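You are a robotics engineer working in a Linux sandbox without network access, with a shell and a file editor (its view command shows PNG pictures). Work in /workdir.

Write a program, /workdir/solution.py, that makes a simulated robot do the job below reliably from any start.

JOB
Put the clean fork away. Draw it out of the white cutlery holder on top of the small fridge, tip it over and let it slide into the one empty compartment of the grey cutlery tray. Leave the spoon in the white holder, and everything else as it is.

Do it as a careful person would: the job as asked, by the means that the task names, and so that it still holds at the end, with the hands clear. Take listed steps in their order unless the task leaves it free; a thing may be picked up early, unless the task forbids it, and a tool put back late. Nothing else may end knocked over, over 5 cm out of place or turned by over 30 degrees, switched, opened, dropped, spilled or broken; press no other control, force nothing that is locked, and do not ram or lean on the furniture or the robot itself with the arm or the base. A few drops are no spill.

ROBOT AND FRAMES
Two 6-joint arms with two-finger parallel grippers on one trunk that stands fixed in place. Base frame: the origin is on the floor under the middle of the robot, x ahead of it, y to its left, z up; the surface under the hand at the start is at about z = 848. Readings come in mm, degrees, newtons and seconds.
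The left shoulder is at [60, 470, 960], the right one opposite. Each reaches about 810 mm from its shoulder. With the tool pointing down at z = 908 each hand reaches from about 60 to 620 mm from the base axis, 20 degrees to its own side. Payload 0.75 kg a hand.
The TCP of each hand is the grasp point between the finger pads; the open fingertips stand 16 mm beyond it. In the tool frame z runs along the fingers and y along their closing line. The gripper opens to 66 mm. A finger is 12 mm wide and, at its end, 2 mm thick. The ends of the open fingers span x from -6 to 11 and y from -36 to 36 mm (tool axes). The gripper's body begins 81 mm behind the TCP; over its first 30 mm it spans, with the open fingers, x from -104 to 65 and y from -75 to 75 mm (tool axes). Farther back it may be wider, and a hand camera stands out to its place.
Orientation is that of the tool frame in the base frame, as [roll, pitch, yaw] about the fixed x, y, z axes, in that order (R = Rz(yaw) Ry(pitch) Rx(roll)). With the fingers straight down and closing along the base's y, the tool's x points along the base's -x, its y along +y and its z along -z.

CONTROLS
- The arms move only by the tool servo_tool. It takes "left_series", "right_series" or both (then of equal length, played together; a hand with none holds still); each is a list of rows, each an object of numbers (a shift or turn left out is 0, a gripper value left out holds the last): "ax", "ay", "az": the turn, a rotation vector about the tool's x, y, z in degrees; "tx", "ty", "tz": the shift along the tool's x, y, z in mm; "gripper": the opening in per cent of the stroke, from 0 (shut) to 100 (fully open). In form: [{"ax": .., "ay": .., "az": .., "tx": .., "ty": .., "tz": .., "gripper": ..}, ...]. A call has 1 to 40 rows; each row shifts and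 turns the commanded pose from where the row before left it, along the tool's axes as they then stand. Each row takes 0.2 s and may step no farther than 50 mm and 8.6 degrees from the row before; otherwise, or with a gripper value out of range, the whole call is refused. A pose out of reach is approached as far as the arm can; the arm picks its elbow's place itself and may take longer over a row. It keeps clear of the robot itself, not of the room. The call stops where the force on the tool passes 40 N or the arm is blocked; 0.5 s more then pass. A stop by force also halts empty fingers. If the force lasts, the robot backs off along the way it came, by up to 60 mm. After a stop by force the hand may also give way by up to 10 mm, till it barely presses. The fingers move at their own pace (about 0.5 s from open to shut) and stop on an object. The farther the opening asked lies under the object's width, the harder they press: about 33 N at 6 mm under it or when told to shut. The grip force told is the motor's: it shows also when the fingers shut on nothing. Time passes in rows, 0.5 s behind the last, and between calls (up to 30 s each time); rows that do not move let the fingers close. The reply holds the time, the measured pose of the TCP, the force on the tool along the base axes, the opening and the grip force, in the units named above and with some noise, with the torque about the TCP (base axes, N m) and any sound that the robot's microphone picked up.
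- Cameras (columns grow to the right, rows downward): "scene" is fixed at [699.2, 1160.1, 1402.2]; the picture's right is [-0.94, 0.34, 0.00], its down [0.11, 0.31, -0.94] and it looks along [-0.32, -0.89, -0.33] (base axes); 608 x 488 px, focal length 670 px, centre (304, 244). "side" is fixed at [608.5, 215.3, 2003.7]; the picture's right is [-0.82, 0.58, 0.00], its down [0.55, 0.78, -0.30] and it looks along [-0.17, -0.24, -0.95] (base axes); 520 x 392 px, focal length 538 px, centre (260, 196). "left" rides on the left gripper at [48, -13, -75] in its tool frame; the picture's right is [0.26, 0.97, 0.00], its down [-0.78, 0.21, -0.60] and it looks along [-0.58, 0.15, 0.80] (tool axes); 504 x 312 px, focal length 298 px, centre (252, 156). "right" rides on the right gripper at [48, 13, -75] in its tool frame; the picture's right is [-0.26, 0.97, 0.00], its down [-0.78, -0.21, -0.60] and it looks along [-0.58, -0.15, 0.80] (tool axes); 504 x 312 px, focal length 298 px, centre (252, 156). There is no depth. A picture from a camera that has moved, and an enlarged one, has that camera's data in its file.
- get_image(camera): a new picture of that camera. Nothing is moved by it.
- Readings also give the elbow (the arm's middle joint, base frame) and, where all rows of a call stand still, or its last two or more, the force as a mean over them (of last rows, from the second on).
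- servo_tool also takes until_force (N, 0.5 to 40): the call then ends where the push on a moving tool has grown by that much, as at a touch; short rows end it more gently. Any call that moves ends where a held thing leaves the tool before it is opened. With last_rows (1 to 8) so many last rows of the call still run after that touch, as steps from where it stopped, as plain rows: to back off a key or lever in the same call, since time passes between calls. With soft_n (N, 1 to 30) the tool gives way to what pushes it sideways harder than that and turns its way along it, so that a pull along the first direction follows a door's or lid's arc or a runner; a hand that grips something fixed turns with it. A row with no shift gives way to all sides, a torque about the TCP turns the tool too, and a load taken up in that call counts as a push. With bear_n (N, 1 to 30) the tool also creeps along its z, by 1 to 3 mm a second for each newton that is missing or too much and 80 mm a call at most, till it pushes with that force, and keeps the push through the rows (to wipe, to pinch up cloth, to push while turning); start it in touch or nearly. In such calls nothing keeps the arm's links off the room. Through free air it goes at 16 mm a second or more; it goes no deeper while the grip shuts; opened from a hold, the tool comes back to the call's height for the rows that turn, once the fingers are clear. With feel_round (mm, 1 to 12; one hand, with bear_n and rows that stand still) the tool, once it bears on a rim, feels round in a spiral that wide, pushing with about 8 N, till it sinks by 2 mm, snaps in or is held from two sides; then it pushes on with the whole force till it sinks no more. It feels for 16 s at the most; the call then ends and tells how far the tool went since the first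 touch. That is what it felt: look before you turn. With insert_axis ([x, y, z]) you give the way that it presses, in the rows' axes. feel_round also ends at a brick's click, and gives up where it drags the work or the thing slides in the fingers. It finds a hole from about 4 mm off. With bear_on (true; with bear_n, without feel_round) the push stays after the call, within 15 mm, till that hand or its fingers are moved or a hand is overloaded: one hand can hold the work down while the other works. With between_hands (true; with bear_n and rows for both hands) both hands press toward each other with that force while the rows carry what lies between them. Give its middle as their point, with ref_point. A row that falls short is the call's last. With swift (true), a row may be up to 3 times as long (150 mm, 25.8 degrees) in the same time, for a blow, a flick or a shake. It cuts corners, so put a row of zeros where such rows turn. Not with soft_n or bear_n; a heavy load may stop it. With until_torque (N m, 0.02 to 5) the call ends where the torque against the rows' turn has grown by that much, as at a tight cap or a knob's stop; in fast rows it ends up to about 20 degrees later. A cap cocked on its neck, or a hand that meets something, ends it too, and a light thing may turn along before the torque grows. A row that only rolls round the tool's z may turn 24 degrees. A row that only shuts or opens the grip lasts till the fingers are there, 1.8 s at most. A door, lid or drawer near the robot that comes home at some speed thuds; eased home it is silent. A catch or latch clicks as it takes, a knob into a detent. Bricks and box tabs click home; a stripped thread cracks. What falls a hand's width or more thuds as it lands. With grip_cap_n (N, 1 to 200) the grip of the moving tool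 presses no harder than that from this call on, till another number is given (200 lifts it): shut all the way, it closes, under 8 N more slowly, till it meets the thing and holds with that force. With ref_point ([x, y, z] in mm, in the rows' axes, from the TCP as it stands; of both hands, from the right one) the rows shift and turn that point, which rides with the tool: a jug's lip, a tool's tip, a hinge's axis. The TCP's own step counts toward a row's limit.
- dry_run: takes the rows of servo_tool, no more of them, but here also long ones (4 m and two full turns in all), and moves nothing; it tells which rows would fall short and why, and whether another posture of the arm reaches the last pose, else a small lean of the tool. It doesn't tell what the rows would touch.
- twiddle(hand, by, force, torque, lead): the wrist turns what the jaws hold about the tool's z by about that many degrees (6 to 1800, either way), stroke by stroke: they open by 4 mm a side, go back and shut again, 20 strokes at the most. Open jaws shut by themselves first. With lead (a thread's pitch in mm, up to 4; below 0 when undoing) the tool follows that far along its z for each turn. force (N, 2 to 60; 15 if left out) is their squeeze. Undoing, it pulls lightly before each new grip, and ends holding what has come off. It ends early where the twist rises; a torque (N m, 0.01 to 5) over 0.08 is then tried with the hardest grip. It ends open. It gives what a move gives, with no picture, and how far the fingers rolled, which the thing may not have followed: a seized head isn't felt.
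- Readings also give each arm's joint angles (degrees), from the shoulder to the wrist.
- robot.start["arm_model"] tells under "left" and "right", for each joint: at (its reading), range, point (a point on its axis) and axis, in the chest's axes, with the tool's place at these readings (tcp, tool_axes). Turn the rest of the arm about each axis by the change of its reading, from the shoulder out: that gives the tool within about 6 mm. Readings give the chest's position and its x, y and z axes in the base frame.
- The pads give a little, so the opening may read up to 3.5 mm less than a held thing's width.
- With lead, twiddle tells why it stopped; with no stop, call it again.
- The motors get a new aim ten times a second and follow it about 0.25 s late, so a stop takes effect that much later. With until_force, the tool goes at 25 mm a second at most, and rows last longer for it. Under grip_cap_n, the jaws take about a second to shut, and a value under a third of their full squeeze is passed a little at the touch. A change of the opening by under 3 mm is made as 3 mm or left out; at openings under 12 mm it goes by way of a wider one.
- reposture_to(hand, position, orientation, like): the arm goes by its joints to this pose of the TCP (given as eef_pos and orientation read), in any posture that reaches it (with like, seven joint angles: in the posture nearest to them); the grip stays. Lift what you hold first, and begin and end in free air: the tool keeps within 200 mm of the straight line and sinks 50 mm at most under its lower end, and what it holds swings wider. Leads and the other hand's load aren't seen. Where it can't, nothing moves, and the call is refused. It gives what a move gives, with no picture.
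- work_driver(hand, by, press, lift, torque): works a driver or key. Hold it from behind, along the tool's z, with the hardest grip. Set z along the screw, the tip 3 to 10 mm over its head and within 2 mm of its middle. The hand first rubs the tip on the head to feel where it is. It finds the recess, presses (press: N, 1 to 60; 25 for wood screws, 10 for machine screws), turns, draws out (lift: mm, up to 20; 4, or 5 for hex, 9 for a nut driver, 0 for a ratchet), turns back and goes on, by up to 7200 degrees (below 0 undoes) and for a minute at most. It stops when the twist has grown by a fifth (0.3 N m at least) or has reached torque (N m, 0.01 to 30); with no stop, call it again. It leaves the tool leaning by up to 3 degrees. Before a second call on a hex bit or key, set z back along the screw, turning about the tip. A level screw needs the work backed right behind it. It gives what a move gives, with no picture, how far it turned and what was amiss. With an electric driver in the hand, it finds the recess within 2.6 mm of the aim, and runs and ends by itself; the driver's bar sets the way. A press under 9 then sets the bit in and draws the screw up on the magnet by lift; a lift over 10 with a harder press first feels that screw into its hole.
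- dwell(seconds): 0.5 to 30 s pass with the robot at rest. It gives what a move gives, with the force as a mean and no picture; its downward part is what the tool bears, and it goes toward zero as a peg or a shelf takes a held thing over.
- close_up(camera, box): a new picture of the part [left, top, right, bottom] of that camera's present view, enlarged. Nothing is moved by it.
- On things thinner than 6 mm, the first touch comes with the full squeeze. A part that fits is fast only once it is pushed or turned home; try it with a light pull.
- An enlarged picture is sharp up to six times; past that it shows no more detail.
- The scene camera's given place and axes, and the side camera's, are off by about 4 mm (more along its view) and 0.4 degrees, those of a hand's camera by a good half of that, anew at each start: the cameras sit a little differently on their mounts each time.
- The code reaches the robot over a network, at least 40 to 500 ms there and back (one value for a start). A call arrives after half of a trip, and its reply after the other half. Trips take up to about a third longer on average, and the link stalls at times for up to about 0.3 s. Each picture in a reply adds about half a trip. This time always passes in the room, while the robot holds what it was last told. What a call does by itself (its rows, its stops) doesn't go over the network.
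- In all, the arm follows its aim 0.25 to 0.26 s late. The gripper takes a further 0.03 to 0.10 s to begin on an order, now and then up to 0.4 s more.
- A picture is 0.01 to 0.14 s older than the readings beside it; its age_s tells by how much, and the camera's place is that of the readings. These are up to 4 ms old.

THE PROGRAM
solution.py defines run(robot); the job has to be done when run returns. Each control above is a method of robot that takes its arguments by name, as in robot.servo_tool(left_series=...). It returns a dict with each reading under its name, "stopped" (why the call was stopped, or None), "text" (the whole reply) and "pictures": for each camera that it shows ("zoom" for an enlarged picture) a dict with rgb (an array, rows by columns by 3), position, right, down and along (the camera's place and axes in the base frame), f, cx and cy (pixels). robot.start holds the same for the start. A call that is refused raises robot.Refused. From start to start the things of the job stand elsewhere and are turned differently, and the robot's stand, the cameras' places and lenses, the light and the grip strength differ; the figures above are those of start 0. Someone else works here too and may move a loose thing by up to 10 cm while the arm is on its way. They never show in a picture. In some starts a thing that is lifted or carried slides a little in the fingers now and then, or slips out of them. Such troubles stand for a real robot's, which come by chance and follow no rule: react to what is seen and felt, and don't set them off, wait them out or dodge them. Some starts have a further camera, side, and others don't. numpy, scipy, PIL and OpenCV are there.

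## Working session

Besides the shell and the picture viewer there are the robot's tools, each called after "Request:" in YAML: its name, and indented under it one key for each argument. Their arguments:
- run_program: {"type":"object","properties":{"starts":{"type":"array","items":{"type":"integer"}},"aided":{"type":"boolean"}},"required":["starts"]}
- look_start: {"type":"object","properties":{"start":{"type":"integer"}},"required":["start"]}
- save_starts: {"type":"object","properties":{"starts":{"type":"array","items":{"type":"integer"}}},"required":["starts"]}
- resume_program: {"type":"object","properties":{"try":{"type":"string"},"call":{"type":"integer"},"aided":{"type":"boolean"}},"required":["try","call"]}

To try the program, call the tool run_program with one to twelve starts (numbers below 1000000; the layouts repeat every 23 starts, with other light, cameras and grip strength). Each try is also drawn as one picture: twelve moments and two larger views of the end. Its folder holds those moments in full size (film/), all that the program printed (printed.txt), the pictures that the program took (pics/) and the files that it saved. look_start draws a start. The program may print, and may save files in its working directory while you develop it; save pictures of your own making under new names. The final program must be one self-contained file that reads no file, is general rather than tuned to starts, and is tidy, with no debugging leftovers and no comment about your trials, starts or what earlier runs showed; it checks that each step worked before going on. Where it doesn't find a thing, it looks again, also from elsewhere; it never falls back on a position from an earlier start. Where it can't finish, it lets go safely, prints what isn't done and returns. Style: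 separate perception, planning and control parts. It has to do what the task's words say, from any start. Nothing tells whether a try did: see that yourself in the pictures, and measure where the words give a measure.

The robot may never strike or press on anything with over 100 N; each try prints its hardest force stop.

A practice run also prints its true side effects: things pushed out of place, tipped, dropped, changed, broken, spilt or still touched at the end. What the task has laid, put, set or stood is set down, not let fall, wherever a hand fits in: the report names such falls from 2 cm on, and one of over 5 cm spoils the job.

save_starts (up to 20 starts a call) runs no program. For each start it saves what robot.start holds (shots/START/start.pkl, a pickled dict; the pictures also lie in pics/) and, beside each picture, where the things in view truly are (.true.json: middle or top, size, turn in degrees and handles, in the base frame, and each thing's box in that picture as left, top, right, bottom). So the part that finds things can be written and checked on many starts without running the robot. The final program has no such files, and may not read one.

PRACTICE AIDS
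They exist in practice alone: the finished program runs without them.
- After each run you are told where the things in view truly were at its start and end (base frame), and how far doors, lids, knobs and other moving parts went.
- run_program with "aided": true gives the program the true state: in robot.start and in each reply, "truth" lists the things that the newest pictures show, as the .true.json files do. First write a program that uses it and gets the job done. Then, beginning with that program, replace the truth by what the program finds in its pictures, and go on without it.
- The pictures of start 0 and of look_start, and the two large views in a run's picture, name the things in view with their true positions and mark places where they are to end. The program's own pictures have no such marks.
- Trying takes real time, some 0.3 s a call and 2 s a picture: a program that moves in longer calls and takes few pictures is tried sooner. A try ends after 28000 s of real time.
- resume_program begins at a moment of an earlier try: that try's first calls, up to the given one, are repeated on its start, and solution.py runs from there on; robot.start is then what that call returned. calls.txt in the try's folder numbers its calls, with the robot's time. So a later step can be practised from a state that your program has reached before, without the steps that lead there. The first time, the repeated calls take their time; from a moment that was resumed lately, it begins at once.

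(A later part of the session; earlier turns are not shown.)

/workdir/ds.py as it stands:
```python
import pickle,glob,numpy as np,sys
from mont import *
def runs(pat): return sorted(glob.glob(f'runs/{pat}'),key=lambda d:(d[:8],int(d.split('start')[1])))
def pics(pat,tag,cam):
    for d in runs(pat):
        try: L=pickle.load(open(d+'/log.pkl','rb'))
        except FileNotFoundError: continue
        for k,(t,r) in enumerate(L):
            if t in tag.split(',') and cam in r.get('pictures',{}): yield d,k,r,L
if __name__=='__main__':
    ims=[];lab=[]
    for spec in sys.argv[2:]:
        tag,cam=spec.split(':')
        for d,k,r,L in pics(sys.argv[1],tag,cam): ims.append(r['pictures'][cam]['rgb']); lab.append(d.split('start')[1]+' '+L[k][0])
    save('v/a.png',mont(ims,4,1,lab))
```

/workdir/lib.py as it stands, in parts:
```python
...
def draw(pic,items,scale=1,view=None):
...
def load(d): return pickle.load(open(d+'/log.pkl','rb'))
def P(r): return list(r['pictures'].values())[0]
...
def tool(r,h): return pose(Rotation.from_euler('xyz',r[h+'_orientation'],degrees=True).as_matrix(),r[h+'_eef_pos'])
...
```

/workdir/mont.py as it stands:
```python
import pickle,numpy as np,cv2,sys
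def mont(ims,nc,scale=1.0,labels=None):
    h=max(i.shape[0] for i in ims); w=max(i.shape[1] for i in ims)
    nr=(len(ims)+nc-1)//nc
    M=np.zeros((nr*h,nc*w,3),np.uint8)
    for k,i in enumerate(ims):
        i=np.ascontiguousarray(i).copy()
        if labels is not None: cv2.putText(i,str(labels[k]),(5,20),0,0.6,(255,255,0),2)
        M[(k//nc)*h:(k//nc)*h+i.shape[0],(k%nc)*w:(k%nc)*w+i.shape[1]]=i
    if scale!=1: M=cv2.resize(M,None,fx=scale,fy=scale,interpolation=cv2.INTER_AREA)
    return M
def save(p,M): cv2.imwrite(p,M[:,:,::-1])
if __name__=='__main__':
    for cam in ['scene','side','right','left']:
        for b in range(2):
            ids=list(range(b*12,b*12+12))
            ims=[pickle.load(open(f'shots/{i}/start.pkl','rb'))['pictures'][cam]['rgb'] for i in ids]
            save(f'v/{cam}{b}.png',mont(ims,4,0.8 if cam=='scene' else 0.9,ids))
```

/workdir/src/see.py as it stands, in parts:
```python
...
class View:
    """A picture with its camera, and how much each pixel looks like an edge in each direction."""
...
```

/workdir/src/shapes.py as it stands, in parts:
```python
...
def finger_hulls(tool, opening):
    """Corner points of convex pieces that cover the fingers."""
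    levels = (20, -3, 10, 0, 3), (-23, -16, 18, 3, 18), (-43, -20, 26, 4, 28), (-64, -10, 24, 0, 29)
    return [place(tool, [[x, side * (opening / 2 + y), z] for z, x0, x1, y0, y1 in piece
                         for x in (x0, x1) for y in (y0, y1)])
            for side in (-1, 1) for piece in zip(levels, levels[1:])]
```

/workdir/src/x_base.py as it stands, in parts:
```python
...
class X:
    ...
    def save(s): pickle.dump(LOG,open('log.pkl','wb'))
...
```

Request:
run_program:
  starts: [0,1,5,7,9,10]
  aided: true

```text
start 0: the program ran to its end; ended at 84 s after 59 calls; force stops 0; side effects: none; picture: runs/010_start0/film.png
truly, at the start (base frame, mm): fork middle [530.0, 136.0, 947.0], turned 160.0 degrees; cutlery tray top [569.0, -122.0, 854.0], turned 90.0 degrees; tablespoon middle [528.0, 95.0, 951.0], turned -175.0 degrees; bottle opener middle [394.0, -250.0, 866.0], turned 94.0 degrees; spoon middle [556.0, -197.0, 863.0], turned 179.0 degrees; cutlery tray middle [536.0, -170.0, 870.0], turned 90.0 degrees; teaspoon middle [510.0, -1.0, 861.0], turned 180.0 degrees; spoon middle [586.0, -240.0, 863.0], turned -179.0 degrees; spoon middle [570.0, -278.0, 885.0], turned 89.0 degrees; teaspoon middle [626.0, -52.0, 861.0], turned -180.0 degrees; teaspoon middle [628.0, -22.0, 861.0], turned -180.0 degrees; cutlery holder middle [536.0, 110.0, 917.0], turned 90.0 degrees
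truly, at the end (base frame, mm): fork middle [548.0, -127.0, 861.0], turned -7.0 degrees; cutlery tray top [569.0, -122.0, 854.0], turned 90.0 degrees; tablespoon middle [527.0, 96.0, 951.0], turned -175.0 degrees; bottle opener middle [394.0, -250.0, 866.0], turned 94.0 degrees; cutlery tray middle [536.0, -170.0, 870.0], turned 90.0 degrees; spoon middle [556.0, -197.0, 863.0], turned 179.0 degrees; teaspoon middle [510.0, -1.0, 861.0], turned 180.0 degrees; spoon middle [586.0, -240.0, 863.0], turned -179.0 degrees; spoon middle [570.0, -278.0, 885.0], turned 89.0 degrees; teaspoon middle [626.0, -52.0, 861.0], turned -180.0 degrees; teaspoon middle [628.0, -22.0, 861.0], turned -180.0 degrees; cutlery holder middle [535.0, 111.0, 917.0], turned 90.0 degrees

start 1: the program ran to its end; ended at 102 s after 61 calls; force stops 0; side effects: none; picture: runs/010_start1/film.png
truly, at the start (base frame, mm): fork middle [522.0, 136.0, 947.0], turned 160.0 degrees; cutlery tray top [561.0, -122.0, 854.0], turned 90.0 degrees; tablespoon middle [520.0, 95.0, 951.0], turned -175.0 degrees; bottle opener middle [386.0, -250.0, 866.0], turned 94.0 degrees; teaspoon middle [502.0, -1.0, 861.0], turned 180.0 degrees; spoon middle [548.0, -197.0, 863.0], turned 179.0 degrees; cutlery tray middle [528.0, -170.0, 870.0], turned 90.0 degrees; spoon middle [578.0, -240.0, 863.0], turned -179.0 degrees; spoon middle [562.0, -278.0, 885.0], turned 89.0 degrees; cutlery holder middle [528.0, 110.0, 917.0], turned 90.0 degrees; teaspoon middle [618.0, -52.0, 861.0], turned -180.0 degrees; teaspoon middle [620.0, -22.0, 861.0], turned -180.0 degrees
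truly, at the end (base frame, mm): fork middle [528.0, -127.0, 861.0], turned -1.0 degrees; cutlery tray top [561.0, -122.0, 854.0], turned 90.0 degrees; tablespoon middle [521.0, 95.0, 951.0], turned -176.0 degrees; bottle opener middle [386.0, -250.0, 866.0], turned 94.0 degrees; cutlery tray middle [528.0, -170.0, 870.0], turned 90.0 degrees; spoon middle [548.0, -197.0, 863.0], turned 179.0 degrees; teaspoon middle [502.0, -1.0, 861.0], turned 180.0 degrees; spoon middle [578.0, -240.0, 863.0], turned -179.0 degrees; spoon middle [562.0, -278.0, 885.0], turned 89.0 degrees; teaspoon middle [618.0, -52.0, 861.0], turned -180.0 degrees; teaspoon middle [620.0, -22.0, 861.0], turned -180.0 degrees; cutlery holder middle [529.0, 110.0, 917.0], turned 89.0 degrees

start 5: the program ran to its end; ended at 46 s after 32 calls; force stops 0; side effects: cutlery holder tipped; table spoon was pushed out of place; cutlery holder was pushed out of place; table fork is still touched; picture: runs/010_start5/film.png
truly, at the start (base frame, mm): fork middle [639.0, 86.0, 947.0], turned 160.0 degrees; cutlery tray top [678.0, -172.0, 854.0], turned 90.0 degrees; tablespoon middle [637.0, 45.0, 951.0], turned -175.0 degrees; bottle opener middle [503.0, -300.0, 866.0], turned 94.0 degrees; teaspoon middle [619.0, -51.0, 861.0], turned -180.0 degrees; cutlery holder middle [645.0, 60.0, 917.0], turned 90.0 degrees; spoon middle [665.0, -247.0, 863.0], turned 179.0 degrees; cutlery tray middle [645.0, -220.0, 870.0], turned 90.0 degrees
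truly, at the end (base frame, mm): fork middle [491.0, -25.0, 1130.0], turned 120.0 degrees; cutlery tray top [678.0, -172.0, 854.0], turned 90.0 degrees; tablespoon middle [739.0, 64.0, 858.0], turned 141.0 degrees; bottle opener middle [503.0, -300.0, 866.0], turned 94.0 degrees; teaspoon middle [619.0, -51.0, 861.0], turned -180.0 degrees; cutlery tray middle [645.0, -220.0, 870.0], turned 90.0 degrees; spoon middle [665.0, -247.0, 863.0], turned 179.0 degrees; spoon middle [695.0, -290.0, 863.0], turned -179.0 degrees; spoon middle [679.0, -328.0, 885.0], turned 89.0 degrees; teaspoon middle [735.0, -102.0, 861.0], turned -180.0 degrees; teaspoon middle [737.0, -72.0, 861.0], turned -180.0 degrees
20 draw_out:678 !! None ['heard: thud']
Not done: the fork does not show in the left hand

start 7: the program ran to its end; ended at 86 s after 60 calls; force stops 0; side effects: cutlery holder tipped; table spoon on the floor; cutlery holder was pushed out of place; table spoon was pushed out of place; picture: runs/010_start7/film.png
truly, at the start (base frame, mm): fork middle [606.0, 174.0, 941.0], turned 153.0 degrees; cutlery tray top [643.0, -91.0, 854.0], turned 90.0 degrees; tablespoon middle [603.0, 136.0, 948.0], turned 173.0 degrees; bottle opener middle [468.0, -219.0, 866.0], turned 94.0 degrees; cutlery holder middle [610.0, 146.0, 914.0], turned 90.0 degrees; teaspoon middle [584.0, 30.0, 861.0], turned -180.0 degrees; spoon middle [630.0, -166.0, 863.0], turned 179.0 degrees; cutlery tray middle [610.0, -139.0, 870.0], turned 90.0 degrees; spoon middle [660.0, -209.0, 863.0], turned -179.0 degrees; spoon middle [644.0, -247.0, 885.0], turned 89.0 degrees
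truly, at the end (base frame, mm): fork middle [641.0, -93.0, 861.0], turned 3.0 degrees; cutlery tray top [643.0, -91.0, 854.0], turned 90.0 degrees; tablespoon middle [832.0, 333.0, 7.0], turned -117.0 degrees; bottle opener middle [468.0, -219.0, 866.0], turned 94.0 degrees; spoon middle [630.0, -166.0, 863.0], turned 179.0 degrees; cutlery tray middle [610.0, -139.0, 870.0], turned 90.0 degrees; teaspoon middle [584.0, 30.0, 861.0], turned -180.0 degrees; spoon middle [660.0, -209.0, 863.0], turned -179.0 degrees; spoon middle [644.0, -247.0, 885.0], turned 89.0 degrees; teaspoon middle [700.0, -21.0, 861.0], turned -180.0 degrees; teaspoon middle [702.0, 9.0, 861.0], turned -180.0 degrees; cutlery holder middle [722.0, 127.0, 882.0], turned 70.0 degrees
20 draw_out:683 !! None ['heard: thud, thud']

start 9: the program ran to its end; ended at 92 s after 72 calls; force stops 0; side effects: cutlery holder tipped; table spoon was pushed out of place; cutlery holder was pushed out of place; picture: runs/010_start9/film.png
truly, at the start (base frame, mm): fork middle [574.0, 86.0, 947.0], turned 160.0 degrees; cutlery tray top [613.0, -172.0, 854.0], turned 90.0 degrees; tablespoon middle [572.0, 45.0, 951.0], turned -175.0 degrees; teaspoon middle [554.0, -51.0, 861.0], turned 180.0 degrees; bottle opener middle [438.0, -300.0, 866.0], turned 94.0 degrees; cutlery holder middle [580.0, 60.0, 917.0], turned 90.0 degrees; cutlery tray middle [580.0, -220.0, 870.0], turned 90.0 degrees; spoon middle [600.0, -247.0, 863.0], turned 179.0 degrees; teaspoon middle [670.0, -102.0, 861.0], turned -180.0 degrees; spoon middle [630.0, -290.0, 863.0], turned -179.0 degrees; teaspoon middle [672.0, -72.0, 861.0], turned -180.0 degrees; spoon middle [614.0, -328.0, 885.0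], turned 89.0 degrees
truly, at the end (base frame, mm): fork middle [613.0, -171.0, 861.0], turned 6.0 degrees; cutlery tray top [613.0, -173.0, 854.0], turned 90.0 degrees; tablespoon middle [611.0, 63.0, 858.0], turned 154.0 degrees; bottle opener middle [438.0, -300.0, 866.0], turned 94.0 degrees; spoon middle [600.0, -247.0, 863.0], turned 179.0 degrees; cutlery tray middle [580.0, -220.0, 870.0], turned 90.0 degrees; teaspoon middle [554.0, -51.0, 861.0], turned 180.0 degrees; spoon middle [630.0, -290.0, 863.0], turned -179.0 degrees; spoon middle [613.0, -329.0, 885.0], turned 89.0 degrees; teaspoon middle [670.0, -102.0, 861.0], turned 180.0 degrees; teaspoon middle [672.0, -72.0, 861.0], turned 180.0 degrees; cutlery holder middle [708.0, 41.0, 882.0], turned 76.0 degrees
truly, parts that move: light switch rocker turns from -7 (shut) to 7 (open) degrees: 7 at the start, 7 to 7 on the way, 7 at the end

start 10: the program ran to its end; ended at 55 s after 41 calls; force stops 0; side effects: cutlery holder tipped; cutlery holder was pushed out of place; table spoon was pushed out of place; table fork is still touched; picture: runs/010_start10/film.png
truly, at the start (base frame, mm): fork middle [604.0, 43.0, 947.0], turned 160.0 degrees; cutlery tray top [643.0, -215.0, 854.0], turned 90.0 degrees; tablespoon middle [602.0, 2.0, 951.0], turned -175.0 degrees; bottle opener middle [468.0, -343.0, 866.0], turned 94.0 degrees; teaspoon middle [584.0, -94.0, 861.0], turned 180.0 degrees; cutlery holder middle [610.0, 17.0, 917.0], turned 90.0 degrees; spoon middle [630.0, -290.0, 863.0], turned 179.0 degrees; cutlery tray middle [610.0, -263.0, 870.0], turned 90.0 degrees; spoon middle [660.0, -333.0, 863.0], turned -179.0 degrees; spoon middle [644.0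, -371.0, 885.0], turned 89.0 degrees; teaspoon middle [700.0, -145.0, 861.0], turned -180.0 degrees
truly, at the end (base frame, mm): fork middle [487.0, -33.0, 1132.0], turned 114.0 degrees; cutlery tray top [643.0, -216.0, 854.0], turned 90.0 degrees; tablespoon middle [631.0, 22.0, 858.0], turned 154.0 degrees; teaspoon middle [584.0, -94.0, 861.0], turned 180.0 degrees; bottle opener middle [468.0, -343.0, 866.0], turned 94.0 degrees; cutlery tray middle [610.0, -264.0, 870.0], turned 90.0 degrees; spoon middle [630.0, -291.0, 863.0], turned 179.0 degrees; teaspoon middle [700.0, -146.0, 861.0], turned 180.0 degrees; teaspoon middle [702.0, -116.0, 861.0], turned 180.0 degrees; spoon middle [660.0, -334.0, 863.0], turned -179.0 degrees; spoon middle [643.0, -372.0, 885.0], turned 89.0 degrees; cutlery holder middle [743.0, -3.0, 882.0], turned 76.0 degrees
Not done: the fork does not show in the left hand
```

```bash
cd /workdir; for s in 9 5; do echo == $s; grep -v "fit TINES" runs/010_start$s/trace.txt | sed -n '12,52p' | cut -c1-200; done; grep "fit TINES" runs/010_start9/trace.txt
```

```text
== 9
      fit HOLDER m 0.34 g 0.34 d [ -2 -23 -10] r [ 1  1 -2]
      fit HOLDER m 0.34 g 0.34 d [  1 -24 -12] r [ 2  1 -2]
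7 T14 find_fork_in_holder:640 left [ 451  120 1078] op 65.9 F [-13  11  -7]
8 find_fork_in_holder:641 get_image [('fork', [574, 86, 947], 160, 66), ('holder', [580, 60, 917], 90, 0), ('y tray', [580, -220, 870], 90, 0)]
      fit HOLDER m 0.37 g 0.33 d [2 6 3] r [ 0 -1  0]
      fit HOLDER m 0.37 g 0.33 d [2 6 3] r [ 0 -1  0]
9 find_fork_in_holder:647 close_up [('fork', [574, 86, 947], 160, 66), ('holder', [580, 60, 917], 90, 0), ('y tray', [580, -220, 870], 90, 0)]
10 T20 draw_out:664 left [ 544  196 1079] op 65.9 F [ 1 -1  5]
11 draw_out:665 get_image [('fork', [574, 86, 947], 160, 66), ('holder', [580, 60, 917], 90, 0), ('y tray', [580, -220, 870], 90, 0)]
      fit HOLDER m 0.34 g 0.34 d [ 0 -6 11] r [-2 -2  0]
12 T22 draw_out:668 left [ 538  197 1044] op 65.9 F [2 0 6]
13 draw_out:670 get_image [('fork', [574, 86, 947], 160, 66), ('holder', [580, 60, 917], 90, 0), ('y tray', [580, -220, 870], 90, 0)]
      fit HOLDER m 0.36 g 0.36 d [-1 -1  1] r [0 0 0]
14 T24 draw_out:668 left [ 545  139 1018] op 65.9 F [-17   6   0]
15 T25 draw_out:669 left [ 546  135 1021] op 65.9 F [-12   5   0]
16 T26 draw_out:669 left [ 547  135 1021] op 65.9 F [10  0  2]
17 T26 draw_out:669 left [ 546  134 1020] op 65.9 F [11 -4 -2]
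18 T27 draw_out:669 left [ 544  135 1019] op 65.9 F [ 9 -4 -6]
19 draw_out:670 get_image [('fork', [574, 86, 947], 160, 66), ('holder', [580, 60, 917], 90, 0), ('y tray', [580, -220, 870], 90, 0)]
      fit HOLDER m 0.36 g 0.35 d [1 2 0] r [0 0 0]
20 T29 draw_out:668 left [ 543   96 1029] op 65.9 F [-18   9  -1]
21 T30 draw_out:669 left [ 549   95 1013] op 65.9 F [-18   7   0]
22 draw_out:670 get_image [('fork', [574, 86, 947], 160, 66), ('holder', [580, 60, 917], 90, 0), ('y tray', [580, -220, 870], 90, 0)]
      fit HOLDER m 0.35 g 0.35 d [0 1 0] r [0 0 0]
   # held [-55.  15.  35.] [ 0.84 -0.19 -0.52] [-1.2  0.   1.2]
23 T32 draw_out:678 left [ 550   94 1011] op 2.5 F [-11   6   1]
   # opening 2.50
24 T33 draw_out:683 left [ 546   95 1032] op 2.5 F [ 0  0 -9]
25 draw_out:684 get_image [('fork', [592, 85, 978], 163, 50), ('holder', [708, 41, 882], 76, 90), ('y tray', [580, -220, 870], 90, 0)]
      fit HOLDER m 0.21 g 0.05 d [ 1 -7  4] r [-1  0  0]
      fit HOLDER m 0.22 g 0.05 d [-2  4 -2] r [-3 -2 -1]
   # stays/rides 0.05 0.05
26 T36 draw_out:688 left [ 529   96 1187] op 2.5 F [ 1  1 -8]
27 T38 hand_over:693 left [ 477   -3 1187] op 2.5 F [-4  4  2]
28 T39 hand_over:694 left [ 479   -2 1189] op 2.5 F [-14   9  -5]
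29 T40 hand_over:694 left [ 482    0 1194] op 2.5 F [-16   9  -6]
30 T46 hand_over:697 right [ 399 -135 1097] op 65.9 F [1 0 6]
31 hand_over:698 get_image [('fork', [500, -27, 1131], 121, 82), ('y tray', [580, -220, 870], 90, 0), ('holder', [708, 41, 882], 76, 90)]
      fit STEM m 0.22 g 0.22 d [ 35 -13 -21] r [ 3 -1 -2]
32 T48 hand_over:704 right [ 472 -145 1053] op 65.9 F [-16  -3   2]
33 T49 hand_over:705 right [ 473 -145 1058] op 65.9 F [-14  -3   1]
== 5
      fit HOLDER m 0.35 g 0.35 d [ 55 -14 -24] r [0 3 2]
      fit HOLDER m 0.35 g 0.35 d [ 57 -15 -25] r [0 4 2]
7 T12 find_fork_in_holder:640 left [ 518  133 1073] op 66.0 F [-15  10  -6]
8 find_fork_in_holder:641 get_image [('fork', [639, 86, 947], 160, 66), ('holder', [645, 60, 917], 90, 0), ('y tray', [645, -220, 870], 90, 0)]
      fit HOLDER m 0.40 g 0.36 d [ 2 -2 12] r [-1 -1 -1]
      fit HOLDER m 0.40 g 0.36 d [ 2 -2 12] r [-1 -1 -1]
9 find_fork_in_holder:647 close_up [('fork', [639, 86, 947], 160, 66), ('holder', [645, 60, 917], 90, 0), ('y tray', [645, -220, 870], 90, 0)]
10 T19 draw_out:664 left [ 599  200 1074] op 66.0 F [2 0 5]
11 draw_out:665 get_image [('fork', [639, 86, 947], 160, 66), ('holder', [645, 60, 917], 90, 0), ('y tray', [645, -220, 870], 90, 0)]
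      fit HOLDER m 0.39 g 0.39 d [  2 -15  25] r [-2 -2 -3]
12 T21 draw_out:668 left [ 594  195 1026] op 66.0 F [21 -3 -2]
13 T22 draw_out:669 left [ 591  192 1043] op 66.0 F [ 7  0 -6]
14 draw_out:670 get_image [('fork', [639, 86, 947], 160, 66), ('holder', [645, 60, 917], 90, 0), ('y tray', [645, -220, 870], 90, 0)]
      fit HOLDER m 0.43 g 0.37 d [4 1 2] r [0 0 0]
15 T24 draw_out:668 left [ 603  136 1052] op 66.0 F [-19   7  -2]
16 T25 draw_out:669 left [ 608  132 1030] op 66.0 F [-18   6  -1]
17 draw_out:670 get_image [('fork', [639, 86, 947], 160, 66), ('holder', [645, 60, 917], 90, 0), ('y tray', [645, -220, 870], 90, 0)]
      fit HOLDER m 0.42 g 0.42 d [ 0  3 -3] r [0 0 0]
18 T27 draw_out:668 left [ 620   93 1015] op 66.0 F [-20   9   0]
19 draw_out:670 get_image [('fork', [639, 86, 947], 160, 66), ('holder', [645, 60, 917], 90, 0), ('y tray', [645, -220, 870], 90, 0)]
      fit HOLDER m 0.40 g 0.40 d [ 1  2 -1] r [0 0 0]
   # held [-52.  15.  38.] [ 0.77 -0.19 -0.6 ] [-2.2  1.1 -1.2]
20 T29 draw_out:678 left [ 621   92 1014] op 2.8 F [-7  2  1]
  !! None ['heard: thud']
   # opening 2.80
21 T30 draw_out:683 left [ 616   94 1032] op 2.8 F [ 0 -1 -7]
22 draw_out:684 get_image [('fork', [653, 92, 977], 172, 52), ('holder', [792, 46, 882], 60, 90), ('y tray', [645, -220, 870], 90, 0)]
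      fit HOLDER m 0.19 g 0.05 d [ 2 -7  5] r [-1  0  0]
      fit HOLDER m 0.20 g 0.05 d [ 1  2 -1] r [-2 -1 -1]
   # stays/rides 0.05 0.05
23 T34 draw_out:688 left [ 606  100 1196] op 2.8 F [23 -8  5]
24 T36 hand_over:693 left [ 488   -1 1176] op 2.8 F [ 18 -12   2]
25 T37 hand_over:694 left [ 480    0 1195] op 2.8 F [ 19 -12   3]
26 T43 hand_over:697 right [ 399 -142 1100] op 66.0 F [2 0 6]
27 hand_over:698 get_image [('fork', [491, -26, 1129], 120, 83), ('y tray', [645, -220, 870], 90, 0)]
      fit STEM m 0.13 g 0.13 d [14 -6 10] r [ 6 -2 -1]
28 T45  right [ 400 -142 1099] op 66.0 F [-1 -1  5]
29  get_image [('fork', [491, -25, 1130], 120, 83), ('y tray', [645, -220, 870], 90, 0)]
30  get_image [('fork', [491, -25, 1130], 120, 83), ('y tray', [645, -220, 870], 90, 0)]
31  get_image [('fork', [491, -25, 1130], 120, 83), ('y tray', [645, -220, 870], 90, 0)]
32  get_image [('fork', [491, -25, 1130], 120, 83), ('y tray', [645, -220, 870], 90, 0)]
      fit TINES m 0.25 g 0.25 d [-1  0  2] r [ 1 -1 -6]
      fit TINES m 0.30 g 0.30 d [-7 -3  1] r [  0   3 -13]
      fit TINES m 0.10 g 0.10 d [-4 -3 -1] r [  3   0 -15]
      fit TINES m 0.09 g 0.09 d [-2  1  0] r [  1   1 -12]
      fit TINES m 0.04 g 0.04 d [3 4 0] r [0 0 0]
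      fit TINES m 0.04 g 0.04 d [0 3 0] r [0 0 0]
      fit TINES m 0.06 g 0.06 d [-2  4  0] r [ 0 -2 18]
      fit TINES m 0.10 g 0.10 d [11 13  2] r [-3 -2 10]
      fit TINES m 0.01 g 0.01 d [-1 -1  0] r [0 0 5]
      fit TINES m 0.00 g 0.00 d [0 1 0] r [ 0  0 -2]
      fit TINES m 0.03 g 0.03 d [ 4 -4  2] r [-2  0  8]
      fit TINES m 0.03 g 0.03 d [ 4 -4  1] r [-2 -1  8]
```

View /workdir/runs/010_start9/film.png

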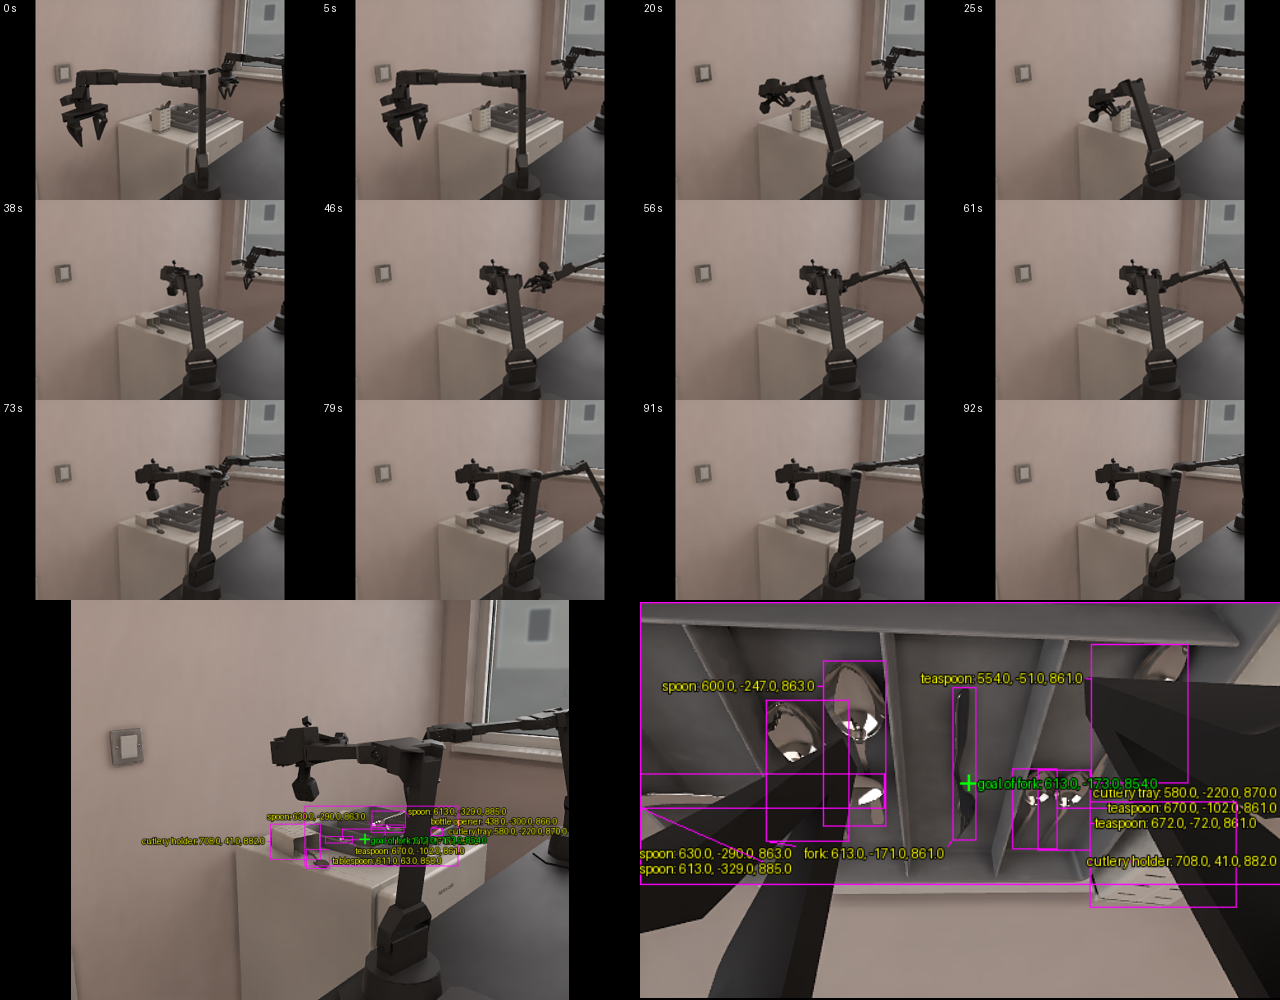

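```bash
cd /workdir; cat > fits.py <<'E'
# python3 fits.py pattern tagprefix [shape] : overlay best fit(s) on each picture whose tag starts so
from lib import *
import sys
from ds import runs
def items(pat):
    for d in runs(pat):
        L=load(d); cur=None
        for tag,r in L+[('end',{'pictures':{0:0}})]:
            if tag=='fit':
                if cur: cur[3].append(r)
            elif r.get('pictures') and tag!='start':
                if cur: yield cur
                cur=[d,tag,r,[]]
def viewof(r,side=None):
    cam,p=list(r['pictures'].items())[0]; rd=r['readings']
    side=side or min(('left','right'),key=lambda h:np.linalg.norm(np.array(rd[h+'_eef_pos'])-p['position']))
    return View(p,finger_hulls(tool(rd,side),rd[side+'_opening']) if cam not in('scene','side') else ())
if __name__=='__main__':
    ims=[];lab=[]
    for d,tag,r,fits in items(sys.argv[1]):
        if not any(tag.startswith(t) for t in sys.argv[2].split(',')): continue
        if len(sys.argv)>3 and sys.argv[3]!='-' and not any(f['shape']==sys.argv[3] for f in fits): continue
        best={}
        for f in fits:
            if f['shape'] not in best or f['gain']>best[f['shape']]['gain']: best[f['shape']]=f
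        p=P(r); sc=min(504/p['rgb'].shape[1],(float(sys.argv[5]) if len(sys.argv)>5 else 312)/p['rgb'].shape[0])
        ims.append(draw(p,[(globals()[n],f['frame']) for n,f in best.items() if n in globals()],sc)); lab.append(d.split('start')[1]+' #%d '%r['n']+' '.join('%.2f'%f['match'] for f in best.values()))
    save('v/a.png',mont(ims,int(sys.argv[4]) if len(sys.argv)>4 else 4,1,lab)); print(len(ims))
E
python3 fits.py '010*' find_fork TINES 3 500; grep -h "fit TINES" runs/010_start*/trace.txt | awk '{printf "%s ", $4; if(NR%12==0) print ""}'
```

```text
6
0.32 0.31 0.09 0.08 0.04 0.04 0.11 0.10 0.02 0.01 0.04 0.03 
0.31 0.28 0.07 0.08 0.05 0.04 0.12 0.14 0.01 0.01 0.03 0.02 
0.22 0.26 0.08 0.07 0.04 0.05 0.10 0.05 0.02 0.01 0.02 0.02 
0.28 0.30 0.11 0.09 0.04 0.04 0.11 0.12 0.04 0.02 0.03 0.03 
0.24 0.25 0.12 0.09 0.04 0.04 0.11 0.13 0.03 0.01 0.02 0.03 
0.25 0.30 0.10 0.09 0.04 0.04 0.06 0.10 0.01 0.00 0.03 0.03 
```

View /workdir/v/a.png

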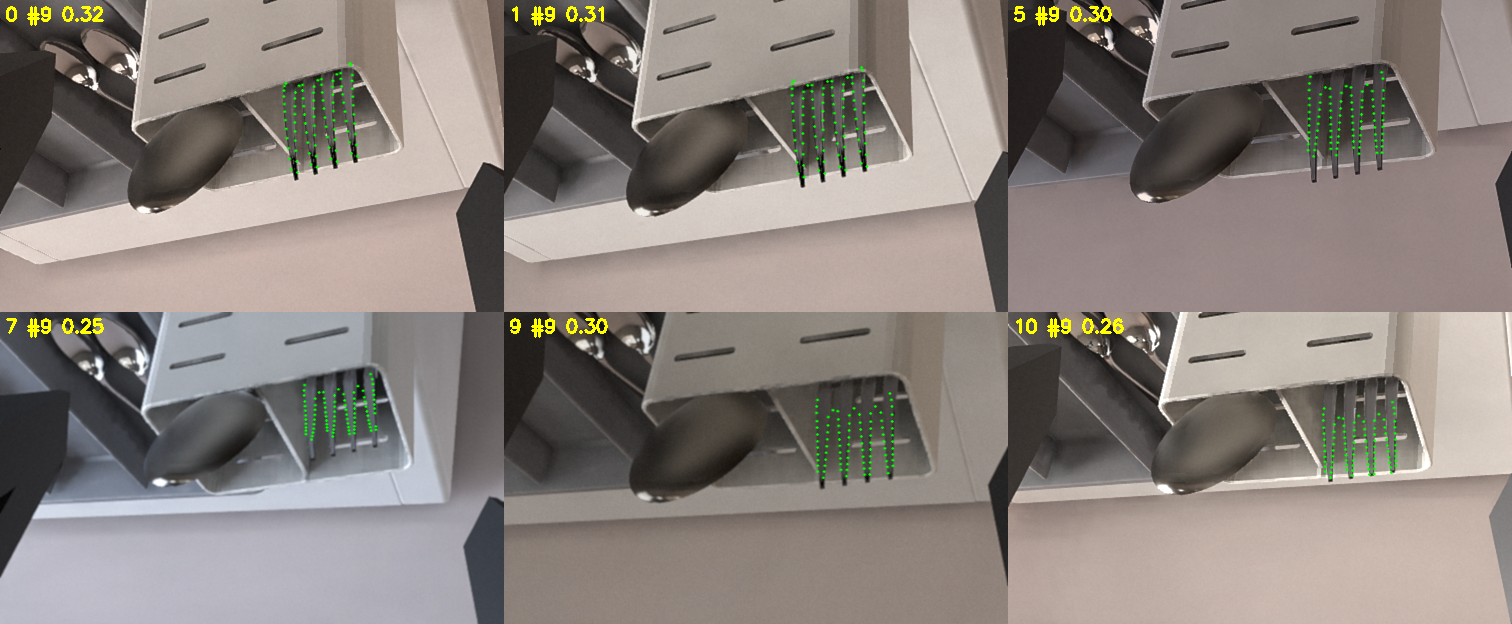

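```bash
cd /workdir; python3 fits.py '010*' hand_over STEM 4; grep -h "held\|opening\|inhand\|clutter" runs/010_start{0,1,7,9}/trace.txt
```

```text
22
   # clutter [0.2  0.53 0.05 0.4 ] [0.99 1.   1.   0.91]
   # held [-57. -15.  31.] [ 0.85  0.19 -0.49] [-1.1 -1.1 -0.9]
   # opening 2.80
   # held [-37.   1.  25.] [-0.9   0.07  0.43] [2.2 0.5 1.3]
   # opening 1.20
   # inhand 0.28 [-38.   1.  25.] [-0.89  0.07  0.45] 1.00
   # inhand 0.13 [-37.   2.  24.] [-0.9   0.09  0.42] 1.00
   # inhand 0.21 [-37.   1.  24.] [-0.91  0.07  0.42] 1.00
   # inhand 0.27 [-38.   1.  25.] [-0.9   0.07  0.44] 1.00
   # inhand 0.28 [-38.   1.  24.] [-0.9   0.07  0.42] 1.00
   # clutter [0.24 0.51 0.04 0.34] [1.   1.   1.   0.84]
   # held [-58. -15.  32.] [ 0.86  0.19 -0.48] [-2.   0.1  0.5]
   # opening 2.90
   # held [-41.   1.  24.] [-0.9   0.07  0.43] [-1.8 -0.   0.5]
   # opening 0.70
   # inhand 0.34 [-41.   2.  23.] [-0.91  0.1   0.41] 0.70
   # inhand 0.25 [-42.  -1.  24.] [-0.9   0.05  0.44] 0.70
   # inhand 0.21 [-42.  -1.  24.] [-0.9   0.06  0.43] 0.70
   # inhand 0.24 [-42.   1.  24.] [-0.9   0.09  0.43] 0.70
   # inhand 0.32 [-40.  -0.  22.] [-0.91  0.09  0.41] 0.70
   # clutter [0.26 0.53 0.03 0.32] [1.   1.   1.   0.93]
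   # held [-52.  15.  35.] [ 0.82 -0.19 -0.55] [ 1.1 -0.8 -0.3]
   # opening 2.90
   # held [-40.  -1.  23.] [-0.9  -0.07  0.43] [-0.7  0.4 -0.6]
   # opening 1.80
   # inhand 0.06 [-41.  -1.  24.] [-0.88 -0.03  0.47] 0.90
   # inhand 0.06 [-41.  -4.  23.] [-0.9  -0.07  0.43] 0.90
   # inhand 0.02 [-41.  -2.  24.] [-0.88 -0.07  0.47] 0.90
   # inhand -0.00 [-40.  -1.  23.] [-0.9  -0.07  0.43] 0.90
   # inhand -0.00 [-40.  -1.  23.] [-0.9  -0.07  0.43] 0.90
   # clutter [0.31 0.72 0.04 0.46] [0.98 1.   1.   0.96]
   # held [-55.  15.  35.] [ 0.84 -0.19 -0.52] [-1.2  0.   1.2]
   # opening 2.50
   # held [-40.  -1.  27.] [-0.89 -0.07  0.44] [-1.1  1.6  3.1]
   # opening 0.40
   # inhand 0.29 [-39.  -1.  26.] [-0.92 -0.06  0.39] 0.00
   # inhand 0.07 [-41.  -3.  27.] [-0.89 -0.07  0.44] 0.00
   # inhand 0.07 [-41.  -1.  28.] [-0.88 -0.03  0.48] 0.00
   # inhand -0.00 [-40.  -1.  27.] [-0.89 -0.07  0.44] 0.00
   # inhand -0.00 [-40.  -1.  27.] [-0.89 -0.07  0.44] 0.00
```

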